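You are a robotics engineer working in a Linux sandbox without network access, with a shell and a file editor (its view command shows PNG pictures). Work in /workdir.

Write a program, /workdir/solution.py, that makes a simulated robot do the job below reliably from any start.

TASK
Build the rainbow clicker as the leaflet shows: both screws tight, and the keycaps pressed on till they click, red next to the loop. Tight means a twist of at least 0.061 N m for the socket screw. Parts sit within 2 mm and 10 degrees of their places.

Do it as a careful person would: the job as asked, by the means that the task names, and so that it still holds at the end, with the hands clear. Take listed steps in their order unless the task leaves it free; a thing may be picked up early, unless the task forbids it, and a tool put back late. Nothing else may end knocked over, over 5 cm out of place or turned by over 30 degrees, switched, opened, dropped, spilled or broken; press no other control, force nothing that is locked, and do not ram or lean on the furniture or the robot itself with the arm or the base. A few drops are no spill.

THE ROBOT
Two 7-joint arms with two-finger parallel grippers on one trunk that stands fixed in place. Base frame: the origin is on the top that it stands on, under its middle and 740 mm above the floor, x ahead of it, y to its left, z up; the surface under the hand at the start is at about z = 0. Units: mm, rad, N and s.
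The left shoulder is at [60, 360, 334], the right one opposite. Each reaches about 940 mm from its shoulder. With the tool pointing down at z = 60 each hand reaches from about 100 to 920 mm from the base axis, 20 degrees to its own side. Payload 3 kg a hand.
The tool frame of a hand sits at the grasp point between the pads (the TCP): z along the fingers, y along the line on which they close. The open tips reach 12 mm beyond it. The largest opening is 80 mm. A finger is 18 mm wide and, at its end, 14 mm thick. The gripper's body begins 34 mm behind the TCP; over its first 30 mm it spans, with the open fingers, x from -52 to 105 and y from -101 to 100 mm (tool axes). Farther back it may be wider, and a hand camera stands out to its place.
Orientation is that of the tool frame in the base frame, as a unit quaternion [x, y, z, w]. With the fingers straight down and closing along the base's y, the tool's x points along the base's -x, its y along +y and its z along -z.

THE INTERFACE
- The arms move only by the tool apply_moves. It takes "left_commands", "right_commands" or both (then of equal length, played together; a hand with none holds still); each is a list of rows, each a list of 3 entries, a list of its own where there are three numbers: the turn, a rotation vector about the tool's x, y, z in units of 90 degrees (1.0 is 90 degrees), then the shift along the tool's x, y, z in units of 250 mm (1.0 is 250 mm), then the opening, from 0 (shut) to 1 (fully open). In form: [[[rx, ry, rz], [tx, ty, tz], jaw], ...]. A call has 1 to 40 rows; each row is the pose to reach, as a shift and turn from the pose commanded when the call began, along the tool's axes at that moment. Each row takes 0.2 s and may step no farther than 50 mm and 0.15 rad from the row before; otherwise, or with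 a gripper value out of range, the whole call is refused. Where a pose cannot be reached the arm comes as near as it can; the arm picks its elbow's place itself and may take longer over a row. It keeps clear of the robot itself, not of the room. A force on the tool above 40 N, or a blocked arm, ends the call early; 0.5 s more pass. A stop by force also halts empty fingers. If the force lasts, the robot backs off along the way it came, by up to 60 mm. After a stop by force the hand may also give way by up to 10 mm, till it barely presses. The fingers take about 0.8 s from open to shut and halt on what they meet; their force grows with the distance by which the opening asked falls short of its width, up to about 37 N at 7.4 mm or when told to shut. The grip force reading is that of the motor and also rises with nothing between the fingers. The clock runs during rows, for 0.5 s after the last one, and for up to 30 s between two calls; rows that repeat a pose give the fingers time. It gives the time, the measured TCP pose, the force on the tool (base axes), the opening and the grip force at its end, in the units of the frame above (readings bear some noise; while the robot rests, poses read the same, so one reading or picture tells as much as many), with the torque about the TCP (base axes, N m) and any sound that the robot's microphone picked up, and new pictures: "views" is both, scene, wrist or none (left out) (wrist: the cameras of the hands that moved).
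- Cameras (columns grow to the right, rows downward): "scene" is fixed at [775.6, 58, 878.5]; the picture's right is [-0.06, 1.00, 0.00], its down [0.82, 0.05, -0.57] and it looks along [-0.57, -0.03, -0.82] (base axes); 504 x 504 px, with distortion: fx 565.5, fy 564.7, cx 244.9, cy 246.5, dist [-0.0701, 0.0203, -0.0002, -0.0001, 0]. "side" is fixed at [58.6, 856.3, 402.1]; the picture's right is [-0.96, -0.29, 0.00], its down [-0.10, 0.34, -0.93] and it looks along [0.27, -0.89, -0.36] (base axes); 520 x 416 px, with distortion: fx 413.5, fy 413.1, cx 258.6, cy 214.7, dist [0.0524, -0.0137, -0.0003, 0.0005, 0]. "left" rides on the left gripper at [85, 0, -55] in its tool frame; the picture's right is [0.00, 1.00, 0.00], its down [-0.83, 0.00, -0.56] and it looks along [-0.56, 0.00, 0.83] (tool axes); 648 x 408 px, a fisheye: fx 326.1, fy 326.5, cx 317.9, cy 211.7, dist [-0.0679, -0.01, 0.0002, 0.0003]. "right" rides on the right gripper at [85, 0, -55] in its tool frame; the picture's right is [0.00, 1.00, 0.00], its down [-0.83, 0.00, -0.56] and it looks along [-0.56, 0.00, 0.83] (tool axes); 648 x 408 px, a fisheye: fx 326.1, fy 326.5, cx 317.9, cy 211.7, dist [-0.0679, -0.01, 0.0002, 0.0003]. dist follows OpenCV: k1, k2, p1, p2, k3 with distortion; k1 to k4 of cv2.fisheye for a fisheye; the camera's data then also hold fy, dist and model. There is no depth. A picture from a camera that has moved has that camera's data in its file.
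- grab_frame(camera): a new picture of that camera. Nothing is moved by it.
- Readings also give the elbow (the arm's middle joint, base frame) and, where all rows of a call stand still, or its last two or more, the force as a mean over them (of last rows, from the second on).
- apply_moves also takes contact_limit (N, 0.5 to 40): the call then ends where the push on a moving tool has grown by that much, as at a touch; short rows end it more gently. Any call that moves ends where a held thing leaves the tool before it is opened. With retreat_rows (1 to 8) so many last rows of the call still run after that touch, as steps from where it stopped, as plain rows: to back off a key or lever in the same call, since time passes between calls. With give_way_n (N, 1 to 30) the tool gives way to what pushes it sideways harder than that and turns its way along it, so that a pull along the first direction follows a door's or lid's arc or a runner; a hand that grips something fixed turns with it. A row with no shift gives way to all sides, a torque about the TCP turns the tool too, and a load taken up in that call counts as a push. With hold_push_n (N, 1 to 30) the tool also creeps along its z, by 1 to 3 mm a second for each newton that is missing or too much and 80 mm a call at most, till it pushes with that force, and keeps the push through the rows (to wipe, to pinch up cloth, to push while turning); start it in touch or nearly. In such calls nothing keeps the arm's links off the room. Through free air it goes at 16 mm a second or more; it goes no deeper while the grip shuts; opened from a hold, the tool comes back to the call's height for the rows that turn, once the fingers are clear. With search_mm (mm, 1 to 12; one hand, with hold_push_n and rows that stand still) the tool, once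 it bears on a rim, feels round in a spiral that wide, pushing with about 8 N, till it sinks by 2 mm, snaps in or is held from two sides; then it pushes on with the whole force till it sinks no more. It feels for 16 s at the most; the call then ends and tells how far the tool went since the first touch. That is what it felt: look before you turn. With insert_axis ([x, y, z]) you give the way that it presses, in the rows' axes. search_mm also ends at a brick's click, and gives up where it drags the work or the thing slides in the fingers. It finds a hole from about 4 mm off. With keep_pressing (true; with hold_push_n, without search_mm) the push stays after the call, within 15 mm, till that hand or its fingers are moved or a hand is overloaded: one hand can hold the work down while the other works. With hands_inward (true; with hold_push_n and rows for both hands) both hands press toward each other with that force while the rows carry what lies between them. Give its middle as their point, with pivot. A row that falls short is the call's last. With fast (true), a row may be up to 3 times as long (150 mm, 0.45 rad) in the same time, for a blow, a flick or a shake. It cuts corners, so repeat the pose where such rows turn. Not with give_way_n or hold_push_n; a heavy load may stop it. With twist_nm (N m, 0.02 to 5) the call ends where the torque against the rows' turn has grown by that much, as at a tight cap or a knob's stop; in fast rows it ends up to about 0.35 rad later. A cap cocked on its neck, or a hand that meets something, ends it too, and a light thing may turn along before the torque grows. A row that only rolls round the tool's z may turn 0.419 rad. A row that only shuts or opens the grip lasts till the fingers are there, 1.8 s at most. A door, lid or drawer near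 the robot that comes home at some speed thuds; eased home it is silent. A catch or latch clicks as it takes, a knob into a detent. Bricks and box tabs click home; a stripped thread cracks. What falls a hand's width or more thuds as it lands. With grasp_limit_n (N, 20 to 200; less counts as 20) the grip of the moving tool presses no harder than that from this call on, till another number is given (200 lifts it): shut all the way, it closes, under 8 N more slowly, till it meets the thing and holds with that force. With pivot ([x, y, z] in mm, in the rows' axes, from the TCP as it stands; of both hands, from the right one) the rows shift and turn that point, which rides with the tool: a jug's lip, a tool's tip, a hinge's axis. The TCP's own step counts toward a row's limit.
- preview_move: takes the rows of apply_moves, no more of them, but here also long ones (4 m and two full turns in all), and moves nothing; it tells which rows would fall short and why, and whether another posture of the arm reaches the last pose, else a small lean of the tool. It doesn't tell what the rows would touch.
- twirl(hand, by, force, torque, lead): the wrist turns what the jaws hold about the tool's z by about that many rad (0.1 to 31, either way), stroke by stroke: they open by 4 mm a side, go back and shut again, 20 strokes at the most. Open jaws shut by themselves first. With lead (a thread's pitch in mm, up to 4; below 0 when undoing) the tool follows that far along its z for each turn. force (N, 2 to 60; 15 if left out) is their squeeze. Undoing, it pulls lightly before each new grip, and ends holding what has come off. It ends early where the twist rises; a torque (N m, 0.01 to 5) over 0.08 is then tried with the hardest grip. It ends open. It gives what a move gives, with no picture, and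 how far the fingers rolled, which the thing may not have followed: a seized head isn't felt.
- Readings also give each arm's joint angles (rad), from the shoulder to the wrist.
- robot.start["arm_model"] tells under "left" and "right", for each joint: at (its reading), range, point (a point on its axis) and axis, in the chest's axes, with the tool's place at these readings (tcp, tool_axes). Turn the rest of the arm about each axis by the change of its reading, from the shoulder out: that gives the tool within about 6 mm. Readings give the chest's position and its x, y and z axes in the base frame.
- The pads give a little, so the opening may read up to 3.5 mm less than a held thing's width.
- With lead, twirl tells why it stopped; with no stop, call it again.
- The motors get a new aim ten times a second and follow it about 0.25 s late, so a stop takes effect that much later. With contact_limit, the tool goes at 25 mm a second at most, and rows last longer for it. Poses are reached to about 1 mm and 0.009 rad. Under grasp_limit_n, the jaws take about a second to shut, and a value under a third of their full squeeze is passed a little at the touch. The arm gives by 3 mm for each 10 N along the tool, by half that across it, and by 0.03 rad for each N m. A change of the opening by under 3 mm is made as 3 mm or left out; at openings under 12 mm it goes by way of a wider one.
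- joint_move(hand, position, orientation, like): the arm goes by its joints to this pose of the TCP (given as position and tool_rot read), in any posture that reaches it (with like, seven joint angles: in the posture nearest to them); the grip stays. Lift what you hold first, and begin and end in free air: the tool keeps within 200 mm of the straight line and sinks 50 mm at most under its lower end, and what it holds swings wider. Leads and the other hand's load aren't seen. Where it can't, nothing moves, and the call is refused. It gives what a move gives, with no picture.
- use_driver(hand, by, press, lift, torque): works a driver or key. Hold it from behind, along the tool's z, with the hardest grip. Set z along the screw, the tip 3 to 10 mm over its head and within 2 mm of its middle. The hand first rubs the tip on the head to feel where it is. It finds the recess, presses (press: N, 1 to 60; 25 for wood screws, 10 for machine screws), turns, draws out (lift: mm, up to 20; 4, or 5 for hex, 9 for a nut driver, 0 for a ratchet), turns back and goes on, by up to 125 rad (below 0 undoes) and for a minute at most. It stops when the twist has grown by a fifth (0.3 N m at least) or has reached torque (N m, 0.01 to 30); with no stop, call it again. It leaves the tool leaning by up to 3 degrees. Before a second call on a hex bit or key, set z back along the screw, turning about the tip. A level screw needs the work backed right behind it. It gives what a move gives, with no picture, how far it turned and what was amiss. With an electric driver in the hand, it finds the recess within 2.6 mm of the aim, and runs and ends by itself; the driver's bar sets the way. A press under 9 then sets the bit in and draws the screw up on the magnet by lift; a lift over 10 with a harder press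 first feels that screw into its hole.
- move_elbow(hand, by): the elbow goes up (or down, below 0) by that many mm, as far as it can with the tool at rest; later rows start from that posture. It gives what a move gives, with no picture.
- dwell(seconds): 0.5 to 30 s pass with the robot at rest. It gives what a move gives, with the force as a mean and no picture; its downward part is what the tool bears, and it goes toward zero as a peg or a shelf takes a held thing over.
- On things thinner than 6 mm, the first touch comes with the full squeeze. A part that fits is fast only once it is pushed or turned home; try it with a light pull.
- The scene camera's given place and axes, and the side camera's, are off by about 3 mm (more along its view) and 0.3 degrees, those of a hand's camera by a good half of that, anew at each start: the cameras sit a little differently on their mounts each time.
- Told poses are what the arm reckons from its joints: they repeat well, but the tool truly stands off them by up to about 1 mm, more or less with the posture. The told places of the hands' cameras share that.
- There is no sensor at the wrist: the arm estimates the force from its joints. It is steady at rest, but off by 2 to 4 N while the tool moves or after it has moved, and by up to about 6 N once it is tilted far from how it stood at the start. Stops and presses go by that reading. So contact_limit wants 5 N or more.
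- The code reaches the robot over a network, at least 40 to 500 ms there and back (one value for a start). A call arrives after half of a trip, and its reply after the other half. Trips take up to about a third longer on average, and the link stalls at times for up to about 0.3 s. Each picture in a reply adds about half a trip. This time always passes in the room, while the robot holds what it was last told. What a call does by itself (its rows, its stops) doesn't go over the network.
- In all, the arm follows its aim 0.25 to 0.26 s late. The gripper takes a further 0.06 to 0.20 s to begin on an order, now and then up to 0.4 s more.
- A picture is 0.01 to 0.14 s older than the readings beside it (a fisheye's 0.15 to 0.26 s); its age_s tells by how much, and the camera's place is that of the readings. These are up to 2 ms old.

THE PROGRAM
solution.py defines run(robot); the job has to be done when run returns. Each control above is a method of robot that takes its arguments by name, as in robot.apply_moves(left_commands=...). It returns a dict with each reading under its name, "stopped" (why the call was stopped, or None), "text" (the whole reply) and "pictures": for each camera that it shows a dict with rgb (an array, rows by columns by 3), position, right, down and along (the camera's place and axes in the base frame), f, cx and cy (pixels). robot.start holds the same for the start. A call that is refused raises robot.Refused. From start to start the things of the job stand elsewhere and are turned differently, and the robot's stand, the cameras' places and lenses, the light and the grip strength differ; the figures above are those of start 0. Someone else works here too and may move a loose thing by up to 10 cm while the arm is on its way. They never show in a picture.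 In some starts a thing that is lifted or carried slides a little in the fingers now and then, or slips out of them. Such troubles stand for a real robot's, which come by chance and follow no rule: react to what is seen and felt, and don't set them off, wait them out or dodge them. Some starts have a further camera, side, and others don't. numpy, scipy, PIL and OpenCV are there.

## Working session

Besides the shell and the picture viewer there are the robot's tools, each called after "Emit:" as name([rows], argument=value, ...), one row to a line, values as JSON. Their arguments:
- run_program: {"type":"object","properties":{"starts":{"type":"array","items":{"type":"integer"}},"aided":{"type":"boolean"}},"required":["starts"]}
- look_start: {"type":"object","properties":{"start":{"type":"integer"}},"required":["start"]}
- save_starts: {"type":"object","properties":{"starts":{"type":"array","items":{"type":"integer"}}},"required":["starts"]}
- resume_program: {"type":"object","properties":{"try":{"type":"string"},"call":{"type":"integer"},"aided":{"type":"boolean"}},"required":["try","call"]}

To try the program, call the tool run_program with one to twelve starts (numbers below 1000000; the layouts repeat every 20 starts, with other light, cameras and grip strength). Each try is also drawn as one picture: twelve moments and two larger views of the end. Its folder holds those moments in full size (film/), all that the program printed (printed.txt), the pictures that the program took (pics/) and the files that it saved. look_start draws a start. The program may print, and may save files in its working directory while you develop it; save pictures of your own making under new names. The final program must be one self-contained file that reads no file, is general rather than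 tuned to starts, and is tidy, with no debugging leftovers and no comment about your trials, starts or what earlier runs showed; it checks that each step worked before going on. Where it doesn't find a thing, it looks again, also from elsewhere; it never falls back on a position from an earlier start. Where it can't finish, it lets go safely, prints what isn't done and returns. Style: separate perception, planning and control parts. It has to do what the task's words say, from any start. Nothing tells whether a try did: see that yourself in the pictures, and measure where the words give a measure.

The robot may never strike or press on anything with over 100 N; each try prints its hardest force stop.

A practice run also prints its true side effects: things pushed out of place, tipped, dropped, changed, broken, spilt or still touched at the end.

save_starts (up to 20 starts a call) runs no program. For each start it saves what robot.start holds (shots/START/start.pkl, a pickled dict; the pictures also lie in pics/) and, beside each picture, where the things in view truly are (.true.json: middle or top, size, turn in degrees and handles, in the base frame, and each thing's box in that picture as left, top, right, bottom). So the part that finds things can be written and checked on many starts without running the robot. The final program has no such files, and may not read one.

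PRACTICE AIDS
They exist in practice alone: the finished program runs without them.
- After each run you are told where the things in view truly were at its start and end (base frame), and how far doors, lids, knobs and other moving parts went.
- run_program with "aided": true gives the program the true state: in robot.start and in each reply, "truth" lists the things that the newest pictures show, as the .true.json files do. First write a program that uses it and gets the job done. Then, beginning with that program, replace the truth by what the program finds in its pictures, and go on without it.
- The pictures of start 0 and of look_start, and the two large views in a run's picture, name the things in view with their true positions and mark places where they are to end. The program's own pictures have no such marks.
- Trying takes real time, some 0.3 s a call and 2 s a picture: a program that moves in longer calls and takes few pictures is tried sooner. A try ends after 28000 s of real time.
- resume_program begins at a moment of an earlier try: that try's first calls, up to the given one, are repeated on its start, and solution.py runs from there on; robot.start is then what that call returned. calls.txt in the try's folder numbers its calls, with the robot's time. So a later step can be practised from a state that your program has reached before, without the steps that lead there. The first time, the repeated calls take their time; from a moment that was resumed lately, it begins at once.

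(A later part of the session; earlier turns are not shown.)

```bash
cd /workdir && cat src/4_planning.py
```

```text
# ======================================================================================
# Planning: the model of the room
# ======================================================================================

BASE = Pose()
SWITCH_FRAMES = lattice([-155, -200, -245], [10, 65], [0])
SCREW_STANDS = lattice([-155, -205], [130], [0])
LITTER = 14.0
SIDE = {"left": 1, "right": -1}
OTHER = {"left": "right", "right": "left"}


class Boxes:
    """Several boxes, laid out for quick distance checks."""

    def __init__(self, boxes):
        self.p, self.R = np.array([b.pose.p for b in boxes]), np.array([b.pose.R for b in boxes])
        self.half, self.margin = np.array([b.half for b in boxes]), np.array([b.margin for b in boxes])

    def distances(self, points):
        local = np.einsum("nmi,mij->nmj", points[:, None] - self.p, self.R)
        return norm(np.maximum(np.abs(local) - self.half, 0), axis=2) - self.margin

    def gap(self, body, frame, most=20.0):
        """The least room between these boxes and those of a body in a frame; below 0 if they overlap."""
        centres = frame(body.p)
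        near = self.distances(centres) - (norm(body.half, axis=1) + body.margin)[:, None] < most
        theirs, mine = np.nonzero(near)
        if not len(mine):
            return most
        pairs = [(centres[theirs], frame.R @ body.R[theirs], body.half[theirs]),
                 (self.p[mine], self.R[mine], self.half[mine])]
        nearest = [centres[theirs]]
        for p, R, half in pairs[::-1] * 2:
            local = np.clip(np.einsum("ni,nij->nj", nearest[-1] - p, R), -half, half)
            nearest.append(p + np.einsum("nij,nj->ni", R, local))
        first, second = (R.transpose(0, 2, 1) for _, R, _ in pairs)
        axes = unit(np.hstack([first, second, (nearest[-1] - nearest[-2])[:, None],
                               cross(first[:, :, None], second[:, None]).reshape(-1, 9, 3)]) + 1e-7)
        apart = np.abs(np.einsum("nki,ni->nk", axes, pairs[0][0] - pairs[1][0]))
        for _, R, half in pairs:
            apart -= (np.abs(axes @ R) * half[:, None]).sum(2)
        return min(most, (apart.max(1) - body.margin[theirs] - self.margin[mine]).min())


class World:
    """What is known to stand where."""

    def __init__(self, kit, leaflet, cloths):
        self.kit, self.case, self.parts = kit, kit.shifted(UP * CASE_HEIGHT), []
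        self.table = kit.p[2] - MAT_THICKNESS
        self.base_plates = [Box(BASE, (-104, 262 * side, -20), (155, 458 * side, 0)) for side in (-1, 1)]
        self.scenery = cloths + [Box(leaflet, (0, -LEAFLET_WIDTH / 2, 0),
                                     (150, LEAFLET_WIDTH / 2, LEAFLET_HEIGHT), 6)]
        self.robot = [Box(BASE, (-22, -22, -20), (22, 22, 25), 32), Box(BASE, (-120, -25, 40), (68, 25, 107), 6),
                      Box(Pose(UP * 107, leaning(np.pi, 17 * DEG)), (0, 0, 0), (0, 0, 700), 26)]
        for side in (-1, 1):
            self.robot += [Box(BASE, (60, 360 * side, 0), (60, 360 * side, 340), 68),
                           Box(BASE, (-95, 265 * side, 0), (60, 455 * side, 40))]
        self.move_kit(kit)

    def move_kit(self, kit):
        """Puts the mat, with all that is on it, somewhere else."""
        for part in self.parts:
            if self.floors[1].distance(part.pose.p) < 16:
                part.pose = kit @ self.kit.inverse @ part.pose
        self.kit, self.holder = kit, kit @ Pose(HOLDER_PLACE)
        self.floors = [Box(BASE, (-2000, -2000, -500), (2000, 2000, self.table)),
                       Box(kit, (-270, -60, -20), (270, 180, 0))]
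        self.fixtures = ([Box(kit, at - (11, 11, 0), at + (11, 11, 2.5), 0.5) for at in SWITCH_FRAMES]
                         + [Box(kit, at - (5, 5, 0), at + (5, 5, 9), 1.4) for at in SCREW_STANDS]
                         + [Box(kit, (x - 4, 65, 0), (x + 4, 115, 9), 0.5) for x in (-52, 52)]
                         + [Box(kit, (-255, -58, -1), (-165, -38, 0)), Box(kit, (-64, -25, 0), (64, 25, 9), 0.5),
                            Box(kit, (-120, -10, 0), (120, 10, CASE_HEIGHT)),
                            Box(self.holder, (-11, -11, 0), (11, 11, HOLDER_HEIGHT), 1)])

    def move_case(self, case):
        """Takes note of a new measurement of the case; if that is well off, the mat has slid."""
        ends = lattice(SCREW_HOLES, [0], [0])
        if norm((case(ends) - self.kit(ends))[:, :2], axis=1).mean() > 3:
            self.move_kit(case.shifted(-UP * CASE_HEIGHT))
        self.case = case
        for part in self.parts:
            if part.seat:
                part.pose = case @ part.seat

    @property
    def surface(self):
        """How far the top of the clicker's body, as built so far, lies above that of the case."""
        return PLATE_SEAT * any(part.seat for part in self.parts if part.kind is TOP_PLATE)

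    @property
    def body(self):
        return Box(self.case, (-104, -19, -CASE_HEIGHT), (104, 19, self.surface))

    def loose(self, kind):
        return [part for part in self.parts if part.kind is kind and part.seat is None and part.held is None]

    def floor(self, points, more=()):
        """The height of the table, the mat, the clicker or some more boxes at some places."""
        height = np.full(np.shape(points)[:-1], self.table)
        for box in [*self.floors[1:], self.body, *more]:
            over = (np.abs(box.pose.inverse(points))[..., :2] < box.half[:2]).all(-1)
            height = np.where(over, np.maximum(height, box.pose.p[2] + box.half[2]), height)
        return height

    def blinds(self, kind, paint):
        """Boxes round the known things that could be taken for a part by this paint."""
        boxes = self.scenery + self.robot + (self.fixtures if paint not in PAINTS else [])
        alike = {"stem": ("stem", "blue"), "blue": ("stem", "blue")}.get(paint, [paint])
        for part in self.parts:
            if part.held is None and (part.seat or (part.kind is not kind and part.kind.width > kind.width)):
                solids = zip(part.kind.boxes(part.pose, 1 if part.measured else 3), part.kind.shape.solids)
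                boxes += [box for box, (own, _) in solids if own in alike or paint not in PAINTS]
        return boxes

    def swallows(self, kind, pose):
        corners = pose(kind.middle + 0.85 * (kind.corners - kind.middle))
        return (corners[:, 2] < self.floor(corners) - 0.5).any()

    def bears(self, kind, pose, floor):
        """Whether a part can lie in this pose on a floor of that height."""
        return abs(self.floor(pose(kind.middle)) - floor) < 0.1 and not self.swallows(kind, pose)

    def props(self, kind, pose):
        """Whether a part in this pose touches two things that could hold it up."""
        others = [part for part in self.parts if part.kind is kind and norm(part.place - pose(kind.middle)) < 8]
        body = Boxes(kind.boxes(BASE))
        near = [box for box in self.floors + self.obstacles(others) if box.distance(pose(kind.corners)).min() < 20]
        return sum(Boxes([box]).gap(body, pose) < 1.5 for box in near) >= 2 and not self.swallows(kind, pose)

    def uneven(self, place):
        """Whether there is a step or a fixture near a place that a part could lean on."""
        heights = self.floor(place + ring(16, 0))
        return np.ptp(heights) > 1.5 or any(box.distance(place) < 16 for box in self.fixtures + self.scenery)

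    def obstacles(self, but=()):
        """Boxes round all that stands on the table. A screwdriver not seen elsewhere is taken to be at home."""
        boxes = self.scenery + self.robot + self.fixtures + [self.body]
        if not any(part.kind is DRIVER and (part.held or part.measured) for part in [*self.parts, *but]):
            boxes += DRIVER.boxes(self.holder, 4)
        for part in self.parts:
            if part.held is None and part not in but:
                boxes += part.kind.boxes(part.pose, 0.3 if part.seat else 1 if part.measured else 4)
        return boxes

    def hidden(self, eye, points, boxes=None):
        return np.any([box.hides(eye, points) for box in boxes or self.scenery + self.robot], 0)


# ======================================================================================
# Planning: arms and routes
# ======================================================================================

class Chain:
    """The joints of one arm."""

    def __init__(self, model, chest):
        self.zero = np.array(model["at"])
        self.low, self.high = np.array(model["range"]).T
        self.points, self.axes = chest(model["point"]), unit(model["axis"] @ chest.R.T)
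        self.tool = chest @ Pose(model["tcp"], turn(turn_vector(np.transpose(model["tool_axes"]))))

    def forward(self, joints):
        """The tool's pose, and a point and the direction of each joint's axis."""
        R, p, points, axes = np.eye(3), np.zeros(3), [], []
        for point, axis, angle in zip(self.points, self.axes, joints - self.zero):
            points.append(R @ point + p)
            axes.append(R @ axis)
            R = R @ turn(axis * angle)
            p = points[-1] - R @ point
        return Pose(p, R) @ self.tool, np.array(points), np.array(axes)

    def spare(self, joints):
        """How far the joint that is nearest to a limit stands from it."""
        return np.minimum(joints - self.low, self.high - joints).min()

    def strain(self, joints):
        """How awkward a posture is: a twisted or straight wrist, a stretched arm or a joint near its limit."""
        return (14 * ramp(abs(joints[4]), 0.6, 1.6) + 12 * ramp(abs(joints[5]), 0.4, 0.1) + 4 * abs(joints[2])
                + 30 * ramp(joints[3], 2.1, 0.8) + 25 * ramp(abs(joints[4]), 0.6, 1.3) * ramp(joints[3], 2.7, 2.9)
                + np.interp(self.spare(joints), (0.03, 0.12, 0.3), (45, 6, 0)))

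    def swivel(self, joints):
        """How far the elbow stands out of the upright plane through the shoulder and the wrist."""
        _, points, _ = self.forward(joints)
        return abs((points[3] - points[0]) @ unit(cross(UP, points[4] - points[0])))

    def solve(self, target, joints, steps=8, easing=0):
        """Joints near the given ones that reach the target, or None.

        In the first `easing` steps the elbow also moves to keep joints off their limits.
        """
        for step in range(steps):
            tool, points, axes = self.forward(joints)
            error = np.r_[(target.p - tool.p) / 300, cv2.Rodrigues(target.R @ tool.R.T)[0][:, 0]]
            if step >= easing and norm(error) < 2e-3:
                return joints
            jacobian = np.vstack([cross(axes, tool.p - points).T / 300, axes.T])
            inverse = jacobian.T @ np.linalg.inv(jacobian @ jacobian.T + 1e-3 * np.eye(6))
            change = inverse @ error
            if step < easing:
                wish = ramp(joints - self.low, 0.5, 0) - ramp(self.high - joints, 0.5, 0)
                wish[2] -= 0.3 * joints[2]
                change += 0.4 * (wish - inverse @ (jacobian @ wish))
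            joints = np.clip(joints + change / max(1, norm(change) / 0.6), self.low, self.high)
        return None

    def follow(self, poses, joints):
        """The joints along a run of close poses, or None if one of them comes to a limit."""
        track, least = [], min(0.03, self.spare(joints) - 0.02)
        for pose in poses:
            reached = self.solve(pose, joints)
            if reached is None or self.spare(reached) < least or np.abs(reached - joints).max() > 0.6:
                return None
            track.append(joints := reached)
        return track

    def postures(self, target):
        """Ways to reach a pose: with the wrist behind the hand and, near the shoulder, beyond it."""
        out = target([0, 0, -207]) - self.points[0]
        if norm(out) > 805:
            return
        aim = np.arctan2(out[1], out[0]) * np.sign(self.axes[0, 2])
        wrists = [(0.0, 0.6)] + ([(2.5, -0.3), (-2.5, -0.3), (1.4, 0.3), (-1.4, 0.3)] if norm(out[:2]) < 320 else [])
        for roll, bend in wrists:
            seed = np.array([aim, 0.2, 0.0, 2.5, roll, bend, -0.8])
            tool, _, axes = self.forward(seed)
            spin = turn_vector(target.R @ tool.R.T @ turn(swing(target.R[:, 2], tool.R[:, 2])))
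            seed[6] += spin @ target.R[:, 2] * (axes[6] @ tool.R[:, 2])
            joints = self.solve(target, seed, steps=24, easing=16)
            if joints is not None and self.spare(joints) > 0.04:
                yield joints

    def balls(self, joints):
        """Centres and radii of balls that cover the arm from the hand to the shoulder."""
        tool, points, _ = self.forward(joints)
        centres = np.vstack([tool([[0, 0, -135], [0, 0, -205]]), np.linspace(points[4], points[3], 6),
                             np.linspace(points[2], points[1], 4)])
        return centres, np.r_[55, 60, 65, [75] * 9]


@lru_cache(maxsize=None)
def hand_body(opening, kind=None, held=None):
    """The boxes of a hand, and of the part that it holds, in the tool's frame."""
    camera = Pose(CAMERA_PLACE, turn([0, -34 * DEG, 0]))
    return Boxes(finger_boxes(BASE, opening) + (kind.boxes(held) if kind else []) + [
        palm_box(BASE), Box(BASE, (-32, -101, -110), (32, 101, -60), 1),
        Box(BASE, (-52, -25, -79), (-27, 25, -41), 0.5), Box(BASE, (20, -12, -100), (88, 12, -68), 1),
        Box(camera, (-8, -14, -25), (19.5, 14, -3), 1)])


def base_gap(tool):
    """How far a hand is from where the robot stops it short of an arm's base."""
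    points = tool(np.vstack([CAMERA_PLACE, lattice([0], [-80, -40, 0, 40, 80], [-60])]))
    return (np.hypot(points[:, 0] - 60, np.abs(points[:, 1]) - 360) - (112, 151, 151, 154, 151, 151)).min()


def between(start, end, long_way=False, reach=45.0, twist=0.14):
    """Close poses from one tool pose up to another. The long way turns round the other way."""
    leans = [swing(-UP, pose.R[:, 2]) for pose in (start, end)]
    first, last = (turn(-lean) @ pose.R for lean, pose in zip(leans, (start, end)))
    yaw = Pose(R=last @ first.T).yaw
    yaw -= long_way * np.copysign(2 * np.pi, yaw)
    count = int(max(norm(end.p - start.p) / reach, (abs(yaw) + norm(leans[1] - leans[0])) / twist)) + 1
    return [Pose(start.p + (end.p - start.p) * share,
                 turn(leans[0] + (leans[1] - leans[0]) * share) @ turn(UP * yaw * share) @ first)
            for share in np.arange(1, count + 1) / count]


def raised(pose, height):
    return pose.shifted(UP * max(0.0, height - pose.p[2]))


def parking(hand):
    return Pose([380, 540 * SIDE[hand], 430], tool_axes(0))


@dataclass(eq=False)
class Option:
    """One way to do something: a hand goes to the first of the poses, then on through the others."""
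    cost: float
    hand: str
    poses: list
    opening: float = None


class Route:
    """Legs of close poses; with a posture, the arm then goes by its joints to `onward`."""

    def __init__(self, legs, onward=None, posture=None):
        self.legs, self.onward, self.posture = legs, onward, posture


class Planner:
    """Finds ways for one arm through the world while the other is parked."""

    def __init__(self, chains, world):
        self.chains, self.world = chains, world
        self.parked = {}
        for hand, chain in chains.items():
            centres, radii = chain.balls(next(chain.postures(parking(hand))))
            self.parked[hand] = [Box(BASE, c, c, r) for c, r in zip(centres, radii)]
            self.parked[hand].append(Box(parking(hand), (-52, -101, -110), (113, 101, 12), 10))

    def room(self, hand, but=(), litter=0.0):
        """What is in a hand's way, with the floors raised by the height of `litter` that nobody has seen."""
        floors = [box.moved(Pose(UP * litter)) for box in self.world.floors]
        return Boxes(floors + self.world.obstacles(but) + self.parked[OTHER[hand]])

    def track(self, hand, poses, joints, room, leeway=0.0):
        """The joints along a run of close poses, if the arm's links get through it freely."""
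        track = min(map(base_gap, poses)) > -1 and self.chains[hand].follow(poses, joints)
        if track and all(self.link_gap(hand, step, room) >= leeway for step in track):
            return track
        return None

    def link_gap(self, hand, joints, room):
        centres, radii = self.chains[hand].balls(joints)
        return (room.distances(centres[:7]).min(1) - radii[:7]).min()

    @staticmethod
    def onward(poses):
        return [poses[0]] + [p for a, b in zip(poses, poses[1:]) for p in between(a, b, twist=0.3)]

    def postures(self, hand, poses):
        """The postures from which an arm can go through the poses."""
        if min(map(base_gap, poses)) < 1.5:
            return
        room = self.room(hand)
        for joints in self.chains[hand].postures(poses[0]):
            if self.track(hand, self.onward(poses), joints, room) is not None:
                yield joints

    def detours(self, hand, start, goal):
        """Corners of ways from the start to the goal, lowest first."""
        yield []
        lowest = max(start.p[2], goal.p[2])
        heights = [lowest + 1] + [h for h in (100, 160, 240, 340, 430) if h > lowest + 20]
        for height in heights:
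            yield [raised(start, height), raised(goal, height)]
        for height in [h for h in heights if h > 150]:
            ends = [raised(pose @ Pose([0, 0, -40]), height) for pose in (start, goal)]
            for axes in (goal.R, start.R, tool_axes(0)):
                yield [ends[0], Pose([400, 100 * SIDE[hand], height], axes), ends[1]]

    def routes(self, option, posture, start, joints, body):
        """Free routes to an option's first pose that leave the arm near the wanted posture."""
        hand, goal = option.hand, option.poses[0]
        room = self.room(hand, litter=LITTER)
        gaps = [room.gap(body, pose) - 0.5 for pose in (start, goal)]
        leeway = min(0, self.link_gap(hand, joints, room)) - 3

        def free(pose):
            needed = min(10, *(gap + 0.1 * norm(pose.p - end.p) for gap, end in zip(gaps, (start, goal))))
            return room.gap(body, pose, 10) >= needed

        for corners, long_way in itertools.product(self.detours(hand, start, goal), (False, True)):
            stops = [start, *corners, goal]
            spans = [(a, b, long_way and index == max(0, len(stops) - 3))
                     for index, (a, b) in enumerate(zip(stops, stops[1:]))]
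            path = [pose for span in spans for pose in between(*span, twist=0.3)]
            track = self.track(hand, path + self.onward(option.poses), joints, room, leeway)
            if track and np.abs(track[len(path)] - posture)[3:].max() < 1.1:
                if all(free(pose) for span in spans for pose in between(*span, reach=15)):
                    yield Route([between(*span) for span in spans])

    def changes(self, option, posture, start, joints, body):
        """A route that rises into free air and takes up the posture above the option's first pose."""
        hand = option.hand
        room = self.room(hand)

        def ascents(pose, joints):
            leeway, needed = min(0, self.link_gap(hand, joints, room)) - 3, min(2, room.gap(body, pose) - 0.5)
            for height, back in lattice([300, 220], [0, 80, 160]):
                corner = pose @ Pose([0, 0, -back])
                path = between(pose, corner) + between(corner, raised(corner, height))
                track = self.track(hand, path, joints, room, leeway)
                if track and all(room.gap(body, step) > needed for step in path):
                    yield path, track[-1]

        for fall, above in itertools.islice(ascents(option.poses[0], posture), 1):
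            for rise, risen in ascents(start, joints):
                if all(room.gap(body, self.chains[hand].forward(step)[0]) > 15 and self.link_gap(hand, step, room) > -10
                       for step in np.linspace(risen, above, 25)):
                    yield Route([rise], fall[-1], above)
```

```bash
cd /workdir && cat src/5_handling.py
```

```text
# ======================================================================================
# Planning: looks, grasps and where to put things
# ======================================================================================

RELEASE_TILTS = np.array([0, 15, -15, 30, -29, 44]) * DEG
GRASP_TILTS = np.r_[RELEASE_TILTS, np.array([48, 52, 57]) * DEG]
STROKE_STEP = 60 * DEG


def spins(kind):
    """The turns about its own axis under which a part stays the same."""
    return [Pose(R=leaning(angle)) for angle in np.linspace(0, 2 * np.pi, kind.faces or 18, endpoint=False)]


def closing_lines(part, wanted=None):
    """Directions along which the fingers can close on a part, each with a cost and the point to close on."""
    kind, pose, axis = part.kind, part.pose, part.pose.R[:, 2]
    if kind.faces or (wanted is None and abs(axis[2]) > 0.9):
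        across = [(pose @ spin).R[:, 1] for spin in spins(kind)]
    else:
        across = np.outer((1, -1), unit(cross(axis, UP if wanted is None else cross(axis, wanted))))
    return [(0, line, pose(kind.waist)) for line in across] + [(30, sign * axis, part.place) for sign in (1, -1)]


def squeezed(kind, held):
    """A part's pose in the hand once the fingers have centred it and turned it square to them."""
    sideways = np.array([0.0, 1.0, 0.0])
    _, line, point = max(closing_lines(Part(kind, held), sideways), key=lambda entry: entry[1] @ sideways)
    return Pose(point * [1, 0, 1], turn(swing(line, sideways))) @ held.shifted(-point)


def landing(kind, tilt):
    """The cost of letting go of a part at a tilt, with the work that then remains, and the tilt it will rest at."""
    def cost(rest):
        fall = abs(tilt / DEG - rest)
        return (1 if kind.faces else 0.4) * (fall + 2 * max(fall - 25, 0) + 0.7 * abs(rest - kind.rests[0]))

    return min((cost(rest), rest) for rest in kind.rests)


def release_costs(kind, axis):
    """For each tilt of the hand, the cost of letting go of a part whose axis lies so in it."""
    tilts = np.arange(-45, 61, 15) * DEG if kind is DRIVER else RELEASE_TILTS
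    return np.array([landing(kind, np.arccos(np.clip(axis @ (np.sin(tilt), 0, -np.cos(tilt)), -1, 1)))[0]
                     for tilt in tilts])


def stances(part, skews=(0,)):
    """Tool poses that have a part between the pads, each with the cost of taking it so and laying it down."""
    for cost, line, point in closing_lines(part):
        slope, yaw = np.arcsin(np.clip(line[2], -1, 1)), np.arctan2(-line[0], line[1])
        rolls = np.unique(np.round(np.clip(slope, -0.4, 0.4) * np.array([0, 0.5, 1]), 1))
        for skew, roll, tilt in lattice(skews, rolls, GRASP_TILTS):
            askew = np.hypot(skew, slope - roll)
            if askew < 0.85:
                axes = turn(UP * (yaw + skew)) @ turn([roll, 0, 0]) @ tool_axes(0, tilt)
                on_pad = np.array([-11.5 * tilt, 0, FINGERTIP]) - 10 * np.array([-np.sin(tilt), 0, np.cos(tilt)])
                tool = Pose(point - axes @ on_pad, axes)
                gripped = squeezed(part.kind, tool.inverse @ part.pose).R[:, 2]
                yield (cost + 60 * askew + 100 * max(0, askew - 0.5) + 6 * abs(tilt) + 150 * max(0, tilt - 45 * DEG)
                       + release_costs(part.kind, gripped).min()), tool


class Handling:
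    """Works out the options for seeing, taking and putting down parts."""

    def __init__(self, planner):
        self.planner, self.world = planner, planner.world
        self.failures, self.handicaps = [], dict.fromkeys(HANDS, 0)

    def doubt(self, tool):
        """The extra cost of a tool pose that has failed before."""
        return 30 * sum(norm(tool.p - failed.p) < 10 and (tool.R * failed.R).sum() > 2.85 for failed in self.failures)

    def looks(self, point, earlier=(), but=(), tilts=(15, 30, 45, 0, 60, -15)):
        """Options for seeing a point from close by, and from another side than the earlier views."""
        obstacles = self.world.obstacles(but)
        floors = [box.moved(Pose(UP * LITTER)) for box in self.world.floors]
        room, body = Boxes(floors + self.world.obstacles()), hand_body(80)
        obstacles = [box for box in obstacles if box.distance(point) > 3]
        found = []
        for yaw, tilt, far, aside in lattice(np.arange(0, 360, 30), tilts, [1, 1.4, 2], [0, -45, 45]):
            axes = tool_axes(yaw * DEG, tilt * DEG)
            sight = axes @ np.array([-65, aside, 110]) * far
            pose = Pose(point - sight - axes @ CAMERA_PLACE, axes)
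            apart = min([norm(swing(unit(sight), unit(point - view.camera.p))) for view in earlier], default=1)
            slant = norm(swing(unit(sight), -UP))
            cost = 40 * (far - 1) + 90 * ramp(apart, 0.85, 0.2) + 50 * ramp(slant, 0.6, 1.2) + 5 * slant
            if room.gap(body, pose, 12) >= 12:
                found.append((cost + self.doubt(pose), pose))
        eyes = np.reshape([pose(CAMERA_PLACE) for _, pose in found], (-1, 3))
        return [Option(cost + 100 * blind, hand, [pose], 80.0) for hand in HANDS
                for (cost, pose), blind in zip(found, self.world.hidden(point, eyes, obstacles))]

    def overviews(self, hand, yaw, tilt):
        """Options for seeing the case and the top plate together."""
        room, body = self.planner.room(hand), hand_body(80)
        for aside, far, along in lattice([0, -0.3, 0.3], [180, 220, 270], [0, -60, 60]):
            axes = tool_axes(yaw + aside, tilt)
            pose = Pose(self.world.kit([along, 45, 16]) - axes @ (CAMERA_PLACE + far * unit([-1.0, 0, 2])), axes)
            if room.gap(body, pose) > 15:
                yield Option(30 * abs(aside) + 0.2 * far + 0.1 * abs(along), hand, [pose], 80.0)

    def touches(self, point, hands, opening):
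        """Options for setting the fingertips down on a point of the clicker."""
        for hand, quarter in itertools.product(hands, range(4)):
            tool = Pose(point + UP * FINGERTIP, tool_axes(self.world.case.yaw + quarter * np.pi / 2))
            yield Option(10 * (quarter % 2), hand, [tool.shifted(UP * 25), tool], opening)

    def approach(self, part, tool, room, rise=0.0):
        """A way down to a grasp, which may be raised by up to `rise`: cost, poses and opening, or None."""
        across = tool.inverse(part.pose(part.kind.corners))[:, 1]
        span, shut = 2 * np.abs(across).max(), np.ptp(across)
        back = unit(UP - tool.R[:, 1] * tool.R[2, 1])
        least = 0.7 if rise else -0.5
        for play, cost in ((12, 0), (6, 12)):
            if span + play > 80:
                continue
            bodies = [hand_body(round(opening)) for opening in np.linspace(span + play, shut, 3)]
            risen = 0.0
            while risen <= rise:
                grasp = tool.shifted(back * risen)
                gap = min(room.gap(body, grasp, 4) for body in bodies)
                if gap >= least:
                    top = part.pose(part.kind.corners)[:, 2].max()
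                    above = grasp.shifted(back * (top + 26 - grasp.p[2]))
                    if all(room.gap(bodies[0], pose, 1) > 0.5 for pose in between(grasp, above, reach=6)):
                        return cost + 1.5 * risen + 2 * (4 - gap) + self.doubt(grasp), [above, grasp], span + play
                    break
                risen += np.clip(least + 0.05 - gap, 0.3, 3)
        return None

    def final_grasps(self, part, fees):
        """Options for taking a part in a hold in which it is built in. `fees` has the cost of each hand and hold."""
        room = Boxes(self.world.floors + self.world.obstacles([part]))
        for hold in part.kind.holds:
            tools = [part.pose @ spin @ hold.inverse for spin in spins(part.kind)]
            if not part.kind.faces:
                tools = [min(tools, key=lambda tool: tool.R[2, 2])]
            for cost, *way in filter(None, (self.approach(part, tool, room) for tool in tools)):
                yield from (Option(cost + fees[hand, hold], hand, *way) for hand in HANDS if (hand, hold) in fees)

    def interim_grasps(self, part):
        """Options for taking a part in order to lay it down where it is easier to get, the likeliest first.

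        Where there is little room, the part lies toward the pads' edges, or one finger rakes it in.
        """
        room, size = Boxes(self.world.floors + self.world.obstacles([part])), part.kind.width
        shifts = lattice((5.5 + size / 4) * np.array([0, -0.4, 0.4, -0.7, 0.7, -1, 1]), [0, -14, 14, -24, 24], [0])
        extras = 300 / size * (shifts[:, 0] / shifts[:, 0].max()) ** 2 + 2 * np.abs(shifts[:, 1])
        trials = [(cost + extra, tool.shifted(tool.levelled().R @ shift))
                  for cost, tool in stances(part, np.arange(-45, 46, 15) * DEG) for shift, extra in zip(shifts, extras)]
        for cost, tool in sorted(trials, key=lambda trial: trial[0] + self.doubt(trial[1])):
            way = base_gap(tool) > 1.5 and self.approach(part, tool, room, rise=9)
            if way and np.abs(way[1][1].inverse(part.place) - UP * (FINGERTIP - 9))[[0, 2]].max() < 5.5 + 0.45 * size:
                yield from (Option(100 + way[0] + cost, hand, *way[1:]) for hand in HANDS
                            if next(self.planner.postures(hand, way[1]), None) is not None)

    def least_cost(self, options):
        """The cost, with that of the arm's posture, of the best option that can be reached."""
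        least = np.inf
        for option in sorted(options, key=lambda option: option.cost):
            if option.cost < least - 5:
                strains = map(self.planner.chains[option.hand].strain, self.planner.postures(option.hand, option.poses))
                least = min(least, option.cost + min(strains, default=np.inf))
        return least

    def fees(self, kind, tasks):
        """What a part's task costs beyond the least, for each hand and hold that can do it."""
        fees = {(hand, hold): self.least_cost(tasks(hand, Part(kind, None, held=hold))) + self.handicaps[hand] + extra
                for hand in HANDS for hold, extra in zip(kind.holds, (0, 50, 55))}
        return {way: fee - min(fees.values()) for way, fee in fees.items() if fee < np.inf}

    def clearings(self, part, count=10):
        """Level free places to lay a part down, each with a cost."""
        places = lattice(np.arange(150, 480, 15), np.arange(-360, 361, 15), [0])
        places[:, 2] = self.world.floor(places)
        radius = norm(part.kind.corners - part.kind.middle, axis=1).max()
        room = Boxes(self.world.obstacles([part])).distances(places + 8 * UP).min(1) - radius
        level = np.ptp(self.world.floor(places[:, None] + ring(min(radius, 40) + 16, 0)), axis=1) < 0.1
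        costs = norm((places - [350, 0, 0]) * [0.07, 0.02, 0], axis=1) + 0.4 * np.maximum(0, 45 - room)
        costs[~level | (room < 10)] = np.inf
        for _ in range(count):
            best = costs.argmin()
            if costs[best] < np.inf:
                yield costs[best], places[best]
                costs[norm(places - places[best], axis=1) < 60] = np.inf

    def releases(self, hand, part, opening, fees):
        """Options for laying a held part down so that a hand can then take it in its final hold."""
        kind, room = part.kind, self.planner.room(hand)
        body, empty = hand_body(opening + 10, kind, part.held), hand_body(opening + 10)
        costs = release_costs(kind, part.held.R[:, 2]) + 6 * np.abs(RELEASE_TILTS)
        for (cost, place), yaw in itertools.product(self.clearings(part), np.arange(0, 360, 30) * DEG):
            onward = {}
            for index in np.argsort(costs)[:3]:
                axes = tool_axes(yaw, RELEASE_TILTS[index]) @ part.held.R
                pose = kind.standing(kind.posed(place, axes), place[2] + 0.7)
                tool = pose @ part.held.inverse
                drop = max(0.0, 1.0 - room.gap(empty, tool, 1))
                poses = [tool.shifted(UP * (drop + 30)), tool.shifted(UP * drop)]
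                if drop < 10 and min(room.gap(body, step, 1) for step in between(*poses, reach=10)) > 0.3:
                    rest = landing(kind, pose.tilt)[1]
                    if rest not in onward:
                        onward[rest] = self.regrasp_cost(kind, pose, rest, place[2], fees)
                    yield Option(cost + costs[index] + 2 * drop + onward[rest] + self.doubt(poses[1]), hand, poses)

    def regrasp_cost(self, kind, pose, rest, floor, fees):
        """What the next grasp will cost once a part let go in this pose has come to rest at a tilt."""
        heading = np.arctan2(pose.R[1, 2], pose.R[0, 2])
        axes = leaning(heading, rest * DEG)
        if rest % 180 == 0:
            axes = turn(swing(pose.R[:, 2], axes[:, 2])) @ pose.R
        part = Part(kind, kind.standing(kind.posed(pose(kind.middle), axes), floor))
        if rest == kind.rests[0]:
            return min(self.least_cost(self.final_grasps(part, fees)), 200)
        room, tools = Boxes(self.world.floors + self.world.obstacles()), list(stances(part))
        ways = [self.approach(part, tool, room, rise=9) for cost, tool in tools if cost < min(dict(tools)) + 5]
        return min(self.least_cost(Option(way[0], hand, *way[1:]) for way in ways if way for hand in HANDS), 200)

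    def placings(self, seat, hover, hand, part):
        """Options for bringing a held part to a seat in the case from that high above it."""
        room, body = self.planner.room(hand, [part]), hand_body(round(part.kind.width + 8))
        for spin in spins(part.kind):
            tool = self.world.case @ seat @ spin @ part.held.inverse
            poses = [tool.shifted(UP * hover), tool]
            gap = min(room.gap(body, pose, 3) for pose in between(*poses, reach=8))
            crosswise = abs(tool.R[:, 1] @ self.world.case.R[:, 0]) * (part.kind.faces == 4)
            if gap > -0.6:
                yield Option(25 * crosswise - 3 * gap + self.doubt(tool), hand, poses)

    def homings(self, home, hover, hand, part):
        """Options for putting a held part back where it belongs, if possible turned as it was."""
        for option in self.placings(self.world.case.inverse @ home, hover, hand, part):
            option.cost += 100 * (norm(home.twist_to(option.poses[1] @ part.held)[3:]) > 0.1)
            yield option

    def strokes(self, socket, hand, driver):
        """Options for turning a screw: down into its socket, then round clockwise as far as the wrist allows."""
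        room, body, tip = self.planner.room(hand), hand_body(round(DRIVER.width)), self.world.case(socket)
        for yaw, steps in lattice(np.arange(0, 360, 15) * DEG, [4, 3, 2, 1]):
            poses = [Pose(tip, leaning(yaw - k * STROKE_STEP)) @ driver.held.inverse for k in range(int(steps) + 1)]
            if all(base_gap(pose) > 2 and room.gap(body, pose) > 15 for pose in self.planner.onward(poses)):
                yield Option(100 / steps + self.doubt(poses[0]), hand, [poses[0].shifted(UP * 18)] + poses)
```

```bash
cd /workdir && cat src/6_control.py
```

```text
# ======================================================================================
# Control
# ======================================================================================

class Setback(Exception):
    """A step did not work out; it may when tried anew."""
    weight = 1  # how much of the patience for a step it uses up


class Lost(Setback):
    """A part is nowhere to be seen."""
    weight = 5


class NoWay(Setback):
    """The arms cannot get to a pose."""
    weight = 2


class BadHold(Setback):
    """A part does not sit in the fingers as it should."""


class Arm:
    """Commands to one arm, and its newest readings."""

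    def __init__(self, robot, hand):
        self.robot, self.hand, self.reply = robot, hand, robot.start
        self.opening = min(80.0, self.width)
        self.load, self.clicks = None, 0
        self.mount, self.gains = np.zeros(6), np.ones(3, np.float32)

    def reading(self, name):
        return np.array(self.reply[f"{self.hand}_{name}"], float)

    @property
    def pose(self):
        return Pose(self.reading("position"), Rotation.from_quat(self.reading("tool_rot")).as_matrix())

    @property
    def joints(self):
        return self.reading("joint angles")

    @property
    def width(self):
        return float(self.reading("grip_width"))

    @property
    def twist(self):
        """The torque against a clockwise turn, as seen from above."""
        return self.reading("torque")[2]

    @property
    def lowest(self):
        """The height of the fingers' lowest corner."""
        return min(box.points()[:, 2].min() for box in finger_boxes(self.pose, self.width))

    def rows(self, steps):
        """Poses in the frame of the pose last commanded, as rows whose turns run on without a jump."""
        rows, last = [], np.zeros(3)
        for step in steps:
            vector = turn_vector(step.R)
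            last = min((vector + k * 2 * np.pi * unit(vector) for k in (0, -1, 1)), key=lambda v: norm(v - last))
            rows.append([(last / (90 * DEG)).tolist(), (step.p / 250).tolist(), self.opening / 80])
        return {f"{self.hand}_commands": rows}

    def play(self, steps, **options):
        self.reply = self.robot.apply_moves(**self.rows(steps), **options)
        self.clicks += any(sound in str(self.reply.get("heard")) for sound in ("snap", "click"))
        return self.reply["stopped"]

    def run(self, poses, **options):
        """Goes through close poses in free air."""
        origin = self.pose
        while poses:
            steps = [origin.inverse @ pose for pose in poses[:40]]
            steps = list(itertools.takewhile(lambda step: norm(turn_vector(step.R)) < 3, steps))
            stopped = self.play(steps, **options)
            if stopped:
                raise Setback(f"the {self.hand} arm was stopped: {stopped}")
            origin, poses = poses[len(steps) - 1], poses[len(steps):]
        miss = self.pose.twist_to(origin)
        if norm(miss[:3]) > 8 or norm(miss[3:]) > 0.08:
            raise NoWay(f"the {self.hand} arm fell short")

    def follow(self, legs):
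        """Goes along legs, resting at the corners; an empty hand turns twice as fast."""
        poses = []
        for leg in legs:
            brisk = self.load is None and norm(leg[-1].p - leg[0].p) < 25 * len(leg)
            poses += poses[-1:] + (leg[::-2][::-1] if brisk else leg)
        self.run(poses, fast=self.load is None)

    def move(self, target, reach=45.0):
        self.run(between(self.pose, target, reach=reach))

    def settle(self, target, tolerance=0.3):
        """Goes to a pose, slowly at the end, and takes out what friction leaves of the error at the load's tip."""
        way, tip = target.p - self.pose.p, self.load.held.p if self.load else np.zeros(3)
        near = target.shifted(-way * min(1, 3.9 / (norm(way) + 1e-9)))
        self.run(between(self.pose, near, reach=8) + between(near, target, reach=1.4))
        for _ in range(4):
            miss, skew = target(tip) - self.pose(tip), self.pose.twist_to(target)[3:]
            skew *= np.abs(skew) > 0.012
            if np.abs(miss * [1, 1, 0.6]).max() <= tolerance and not skew.any():
                break
            self.play([Pose(tip).nudged(0.7 * np.r_[miss @ self.pose.R, skew]) @ Pose(-tip)])

    def nudge(self, shift, pace=8.0, **options):
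        """Shifts the commanded pose, whatever the tool bears on."""
        count = int(norm(shift) / pace) + 1
        return self.play([Pose(shift @ self.pose.R * k / count) for k in range(1, count + 1)], **options)

    def press(self, depth):
        """Pushes down lightly by that much and takes back what the tool did not go."""
        goal = self.pose.p[2] - depth
        if not self.nudge(-UP * depth, pace=max(1.5, depth / 12), contact_limit=20):
            self.ease(goal)

    def ease(self, commanded):
        """Takes the load off a tool that was sent down to a height and did not get there."""
        stuck = self.pose.p[2] - commanded
        if stuck > 0.9:
            self.nudge(UP * (stuck - 0.6), pace=4.0)

    def press_till_click(self):
        """Pushes down harder and harder, up to about 35 N. Tells whether it clicked."""
        commanded, clicks = self.pose.p[2], self.clicks
        for step in (4, 2.5, 2.5, 2, 1.5):
            commanded -= step
            if self.nudge(-UP * step, pace=1.5):
                return self.clicks > clicks
            if self.clicks > clicks or norm(self.reading("contact_force")) > 33:
                break
        self.ease(commanded)
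        return self.clicks > clicks

    def spin(self, tip, angle, pace=0.44, **options):
        """Turns the tool clockwise about the upright line through a point of its frame."""
        down = -UP @ self.pose.R
        turns = [turn(down * a) for a in np.linspace(0, angle, int(abs(angle) / pace) + 2)[1:]]
        return self.play([Pose(tip - R @ tip, R) for R in turns], fast=True, **options)

    def change_posture(self, target, posture):
        try:
            self.reply = self.robot.joint_move(hand=self.hand, position=target.p.tolist(), like=posture.tolist(),
                                               orientation=Rotation.from_matrix(target.R).as_quat().tolist())
        except self.robot.Refused:
            return False
        if self.reply["stopped"]:
            raise Setback(f"the {self.hand} arm was stopped: {self.reply['stopped']}")
        return True

    def raise_elbow(self):
        with suppress(self.robot.Refused):
            self.reply = self.robot.move_elbow(hand=self.hand, by=150)

    def can_pass(self, poses):
        """Asks the robot whether its own joints and links let the tool through these poses."""
        origin = self.pose.inverse
        steps = [origin @ pose for pose in poses[::-(len(poses) // 20 + 1)][::-1]]
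        try:
            reply = self.robot.preview_move(**self.rows(steps))
        except self.robot.Refused:
            return False
        return f"{self.hand} hand would fall short" not in reply

    def grip(self, opening):
        self.opening = opening
        self.play([BASE])

    def look(self):
        self.play([BASE], views="wrist")
        return self.corrected(View(self.reply["pictures"][self.hand], self.hand, self.pose, self.width))

    def corrected(self, view):
        view.correct(self.mount, self.gains)
        return view


class Pilot:
    """Takes the arms to where the planner's options begin, one arm at a time."""

    def __init__(self, arms, planner, active):
        self.arms, self.planner, self.active = arms, planner, active

    def effort(self, option):
        arm, goal = self.arms[option.hand], option.poses[0]
        twist = arm.pose.twist_to(goal)
        return (option.cost + 2 * norm(twist[3:]) + 0.005 * norm(twist[:3])
                + 0.11 * max(0, -SIDE[option.hand] * goal.p[1]) + 10 * (self.active == OTHER[option.hand]))

    def take(self, options, what, limit=np.inf):
        """Goes to the first pose of the best option that can be reached; gives that option and its arm."""
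        if self.active and self.planner.chains[self.active].swivel(self.arms[self.active].joints) > 150:
            self.arms[self.active].raise_elbow()
        order = itertools.count()
        queue = sorted((self.effort(option), next(order), option, None, False)
                       for option in options if self.arms[OTHER[option.hand]].load is None)
        while queue and queue[0][0] < limit:
            cost, _, option, posture, anew = heapq.heappop(queue)
            if posture is None:
                for posture, anew in itertools.product(self.planner.postures(option.hand, option.poses), (0, 1)):
                    extra = self.planner.chains[option.hand].strain(posture) + 12 * anew
                    heapq.heappush(queue, (cost + extra, next(order), option, posture, anew))
                continue
            with suppress(NoWay):
                if (not anew or self.change_posture(option, posture)) and self.travel(option, posture):
                    return option, self.arms[option.hand]
        raise NoWay(f"found no way to {what}")

    def clear_fingers(self, arm, opening):
        """Raises an empty hand till its fingers are free to move to another opening."""
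        room = self.planner.room(arm.hand)
        bodies = [hand_body(round(width)) for width in np.linspace(arm.width, opening, 4)]
        for rise in range(0, 121, 15):
            if all(room.gap(body, arm.pose.shifted(UP * rise), 3) >= 3 for body in bodies):
                return rise and arm.nudge(UP * rise, pace=15)

    def plans(self, finder, option, posture):
        arm = self.arms[option.hand]
        if arm.load:
            body = hand_body(arm.width, arm.load.kind, arm.load.held)
        else:
            body = hand_body(option.opening or arm.opening)
            self.clear_fingers(arm, option.opening or arm.opening)
        for route in itertools.islice(finder(option, posture, arm.pose, arm.joints, body), 3):
            if self.active == OTHER[option.hand]:
                self.park()
            yield route

    def travel(self, option, posture):
        arm = self.arms[option.hand]
        for route in self.plans(self.planner.routes, option, posture):
            if arm.can_pass(sum(route.legs, []) + self.planner.onward(option.poses)):
                self.active = option.hand
                if arm.load is None:
                    arm.opening = option.opening or arm.opening
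                arm.follow(route.legs)
                return True
        return False

    def change_posture(self, option, posture):
        arm = self.arms[option.hand]
        for route in self.plans(self.planner.changes, option, posture):
            if arm.can_pass(route.legs[0]):
                self.active = option.hand
                if norm(arm.pose.p - route.legs[0][-1].p) > 10:
                    arm.follow(route.legs)
                return arm.change_posture(route.onward, route.posture)
        return False

    def park(self):
        """Takes the arm that is out back to its side, in its usual posture."""
        if self.active:
            arm, target = self.arms[self.active], parking(self.active)
            usual = next(self.planner.chains[arm.hand].postures(target))
            try:
                self.take([Option(0, arm.hand, [target])], "park")
            except NoWay:
                arm.raise_elbow()
                arm.nudge(UP * max(20, 340 - arm.pose.p[2]), pace=20, contact_limit=15)
            if np.abs(arm.joints - usual).max() > 0.3 and arm.pose.p[2] > 300:
                arm.change_posture(target, usual)
            if norm(arm.pose.p - target.p) > 30:
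                raise Setback(f"the {arm.hand} arm cannot get out of the way")
            self.active = None
```

```bash
cd /workdir && cat src/7_job.py
```

```text
# ======================================================================================
# The job: finding things
# ======================================================================================

# Camera places (for the left hand) and tilts from which the whole table is seen.
SURVEY = [(400, 400, 380, 34), (270, 300, 370, 42), (270, 150, 370, 48), (400, 110, 380, 32)]
# How many parts of each kind lie about, the easiest to tell first.
STOCK = {**dict.fromkeys(CAPS, 1), SWITCH: len(POCKETS), SCREW: len(SCREW_HOLES)}


class Scout:
    """Takes the cameras round the table and keeps the model of the room up to date."""

    def __init__(self, robot):
        self.arms = {hand: Arm(robot, hand) for hand in HANDS}
        chest = Pose(robot.start["chest position"], turn(turn_vector(np.transpose(robot.start["chest axes"]))))
        self.chains = {hand: Chain(robot.start["arm_model"][hand], chest) for hand in HANDS}
        self.world = self.handling = self.pilot = self.loop_side = None
        self.dead_ends, self.surveys = [], 0

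    def survey_poses(self, hand):
        """The poses of a survey; each later survey looks from somewhat elsewhere."""
        stray = min(self.surveys, 1) * leaning(2.4 * self.surveys)[:, 0]
        for x, y, z, tilt in SURVEY:
            axes = tool_axes(0.3 * stray[1], tilt * DEG)
            yield Pose([x, y * SIDE[hand], z] + 30 * stray - axes @ CAMERA_PLACE, axes)

    def first_survey(self):
        for arm in self.arms.values():
            above = raised(arm.pose, 345)
            arm.follow([between(arm.pose, above), between(above, parking(arm.hand))])
        views = []
        for hand in ("left", "right"):
            for pose in self.survey_poses(hand):
                self.arms[hand].move(pose)
                views.append(self.arms[hand].look())
            if hand == "left":
                self.arms[hand].move(parking(hand))
        self.surveys += 1
        return views

    def survey(self):
        views = []
        for hand in sorted(HANDS, key=lambda hand: hand != self.pilot.active):
            for pose in self.survey_poses(hand):
                with suppress(NoWay):
                    views.append(self.view([Option(0, hand, [pose], 80.0)], "the table"))
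        self.surveys += 1
        return views

    def view(self, options, what):
        return self.pilot.take(options, f"see {what}")[1].look()

    def fit_kit(self, views, plate, case, height_slack):
        """Measures the kit and the cameras; gives the kit's frame and the top plate's pose."""
        (plate, case), mounts = calibrate(views, [PLATE, case_shape()], [plate, case], height_slack)
        kit = Pose([*case.p[:2], (case.p[2] - CASE_HEIGHT + plate.p[2] - PLATE_REST[2]) / 2], leaning(case.yaw))
        for hand, arm in self.arms.items():
            own = [view for view in views if view.hand == hand]
            arm.mount, arm.gains = mounts[hand], arm.gains * white_balance(own, kit)
            for view in own:
                arm.corrected(view)
        return kit, Pose([*plate.p[:2], kit.p[2] + PLATE_REST[2]], plate.R)

    def furnish(self, world, plate, views, active):
        """Takes up a new model of the room, with the parts that the views show."""
        world.parts = [Part(TOP_PLATE, plate, measured=True, flat=True), Part(DRIVER, world.holder, flat=True)]
        planner = Planner(self.chains, world)
        self.world, self.handling, self.pilot = world, Handling(planner), Pilot(self.arms, planner, active)
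        for kind in STOCK:
            self.note(kind, sightings(views, kind, world))

    def feel_case(self, hand):
        """How much higher than it looks a hand feels the top of the case to be."""
        option, arm = self.pilot.take(self.handling.touches(self.world.case.p, [hand], 12.0), "touch the case")
        arm.settle(option.poses[1].shifted(UP * 3), tolerance=1)
        arm.press(6)
        error = arm.lowest - self.world.case.p[2]
        arm.nudge(UP * 25)
        return error

    def learn_table(self):
        views = self.first_survey()
        plate = spot_plate(views, 18)
        if plate is None:
            raise Setback("cannot find the kit")
        plate = search(views, PLATE, [plate], lattice(*[np.arange(-4, 5)] * 2, np.arange(-8, 9, 2)))[0]
        kit, plate = self.fit_kit(views, plate, plate @ Pose(UP * CASE_HEIGHT - PLATE_REST), 50)
        scenery = find_leaflet(views, kit), find_cloths(views, kit)
        self.furnish(World(kit, *scenery), plate, views, "right")
        for hand in ("right", "left"):
            for yaw, tilt in np.array([(0, 0), (-80, 10), (0, 40), (90, 0), (170, 10)]) * DEG:
                with suppress(NoWay):
                    views.append(self.view(self.handling.overviews(hand, -SIDE[hand] * yaw, tilt), "the kit"))
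        kit, plate = self.fit_kit(views, plate, self.world.case, 50)
        self.world.move_kit(kit)
        self.world.move_case(kit.shifted(UP * CASE_HEIGHT))
        errors = []
        for hand in ("left", "right"):
            with suppress(NoWay):
                errors.append(self.feel_case(hand))
        rise = UP * np.mean([error for error in errors if abs(error) < 2.8] or [0])
        kit, plate = self.fit_kit(views, plate.shifted(rise), self.world.case.shifted(rise), 0.02)
        self.furnish(World(kit, *scenery), plate, views, self.pilot.active)
        self.loop_side = loop_side(views, self.world.case)

    def note(self, kind, seen):
        """Takes the likeliest of the sightings and of the known loose parts of a kind as its parts."""
        parts = self.world.loose(kind)
        for place, backing in seen:
            if all(norm((place - part.place)[:2]) > 14 for part in parts):
                backing *= 0.6 ** sum(other is kind and norm(place - at) < 14 for other, at in self.dead_ends)
                parts.append(Part(kind, kind.posed(place, np.eye(3)), backing))
        others = [part for part in self.world.parts if part not in parts]
        missing = STOCK.get(kind, 1) - sum(part.kind is kind for part in others)
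        spare = 2 if missing and kind in (SWITCH, SCREW) else 0
        self.world.parts = others + sorted(parts, key=lambda part: -part.backing)[:missing + spare]

    def locate(self, kind):
        """Finds a loose part of a kind and measures how it lies."""
        for attempt in range(4):
            if attempt:
                self.note(kind, sightings(self.survey(), kind, self.world))
            for _ in range(6):
                part = max(self.world.loose(kind), key=lambda part: part.backing, default=None)
                if part and self.examine(part):
                    return part
        raise Lost(f"cannot find the {kind.name}")

    def examine(self, part):
        """Looks at a part from close by. If it is not there, notes what is to be seen round about."""
        kind, place, views = part.kind, part.place, []
        while len(views) < 4:
            views.append(self.view(self.handling.looks(place, views, [part]), f"the {kind.name}"))
            if len(views) < (2 if kind.faces else 3):
                continue
            (pose, score), flat = refit(views, kind, part.pose) if part.flat else (None, 0), True
            if score > kind.convincing:
                break
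            seen = sightings(views[-2:], kind, self.world, place[:2] - 140, place[:2] + 140)
            near = [at for at, _ in seen if norm((at - place)[:2]) < 30]
            if near:
                pose, score, flat = fit_part(views, kind, min(near, key=lambda at: norm(at - place)), self.world)
            if not near or score < kind.convincing / 2 or (flat and score > kind.convincing + 0.1):
                break
        if score > kind.convincing:
            part.pose, part.flat, part.measured = pose, flat, True
            return True
        self.dead_ends.append((kind, place))
        self.world.parts.remove(part)
        self.note(kind, [(at, backing) for at, backing in seen if backing > 0.3])
        return False
```

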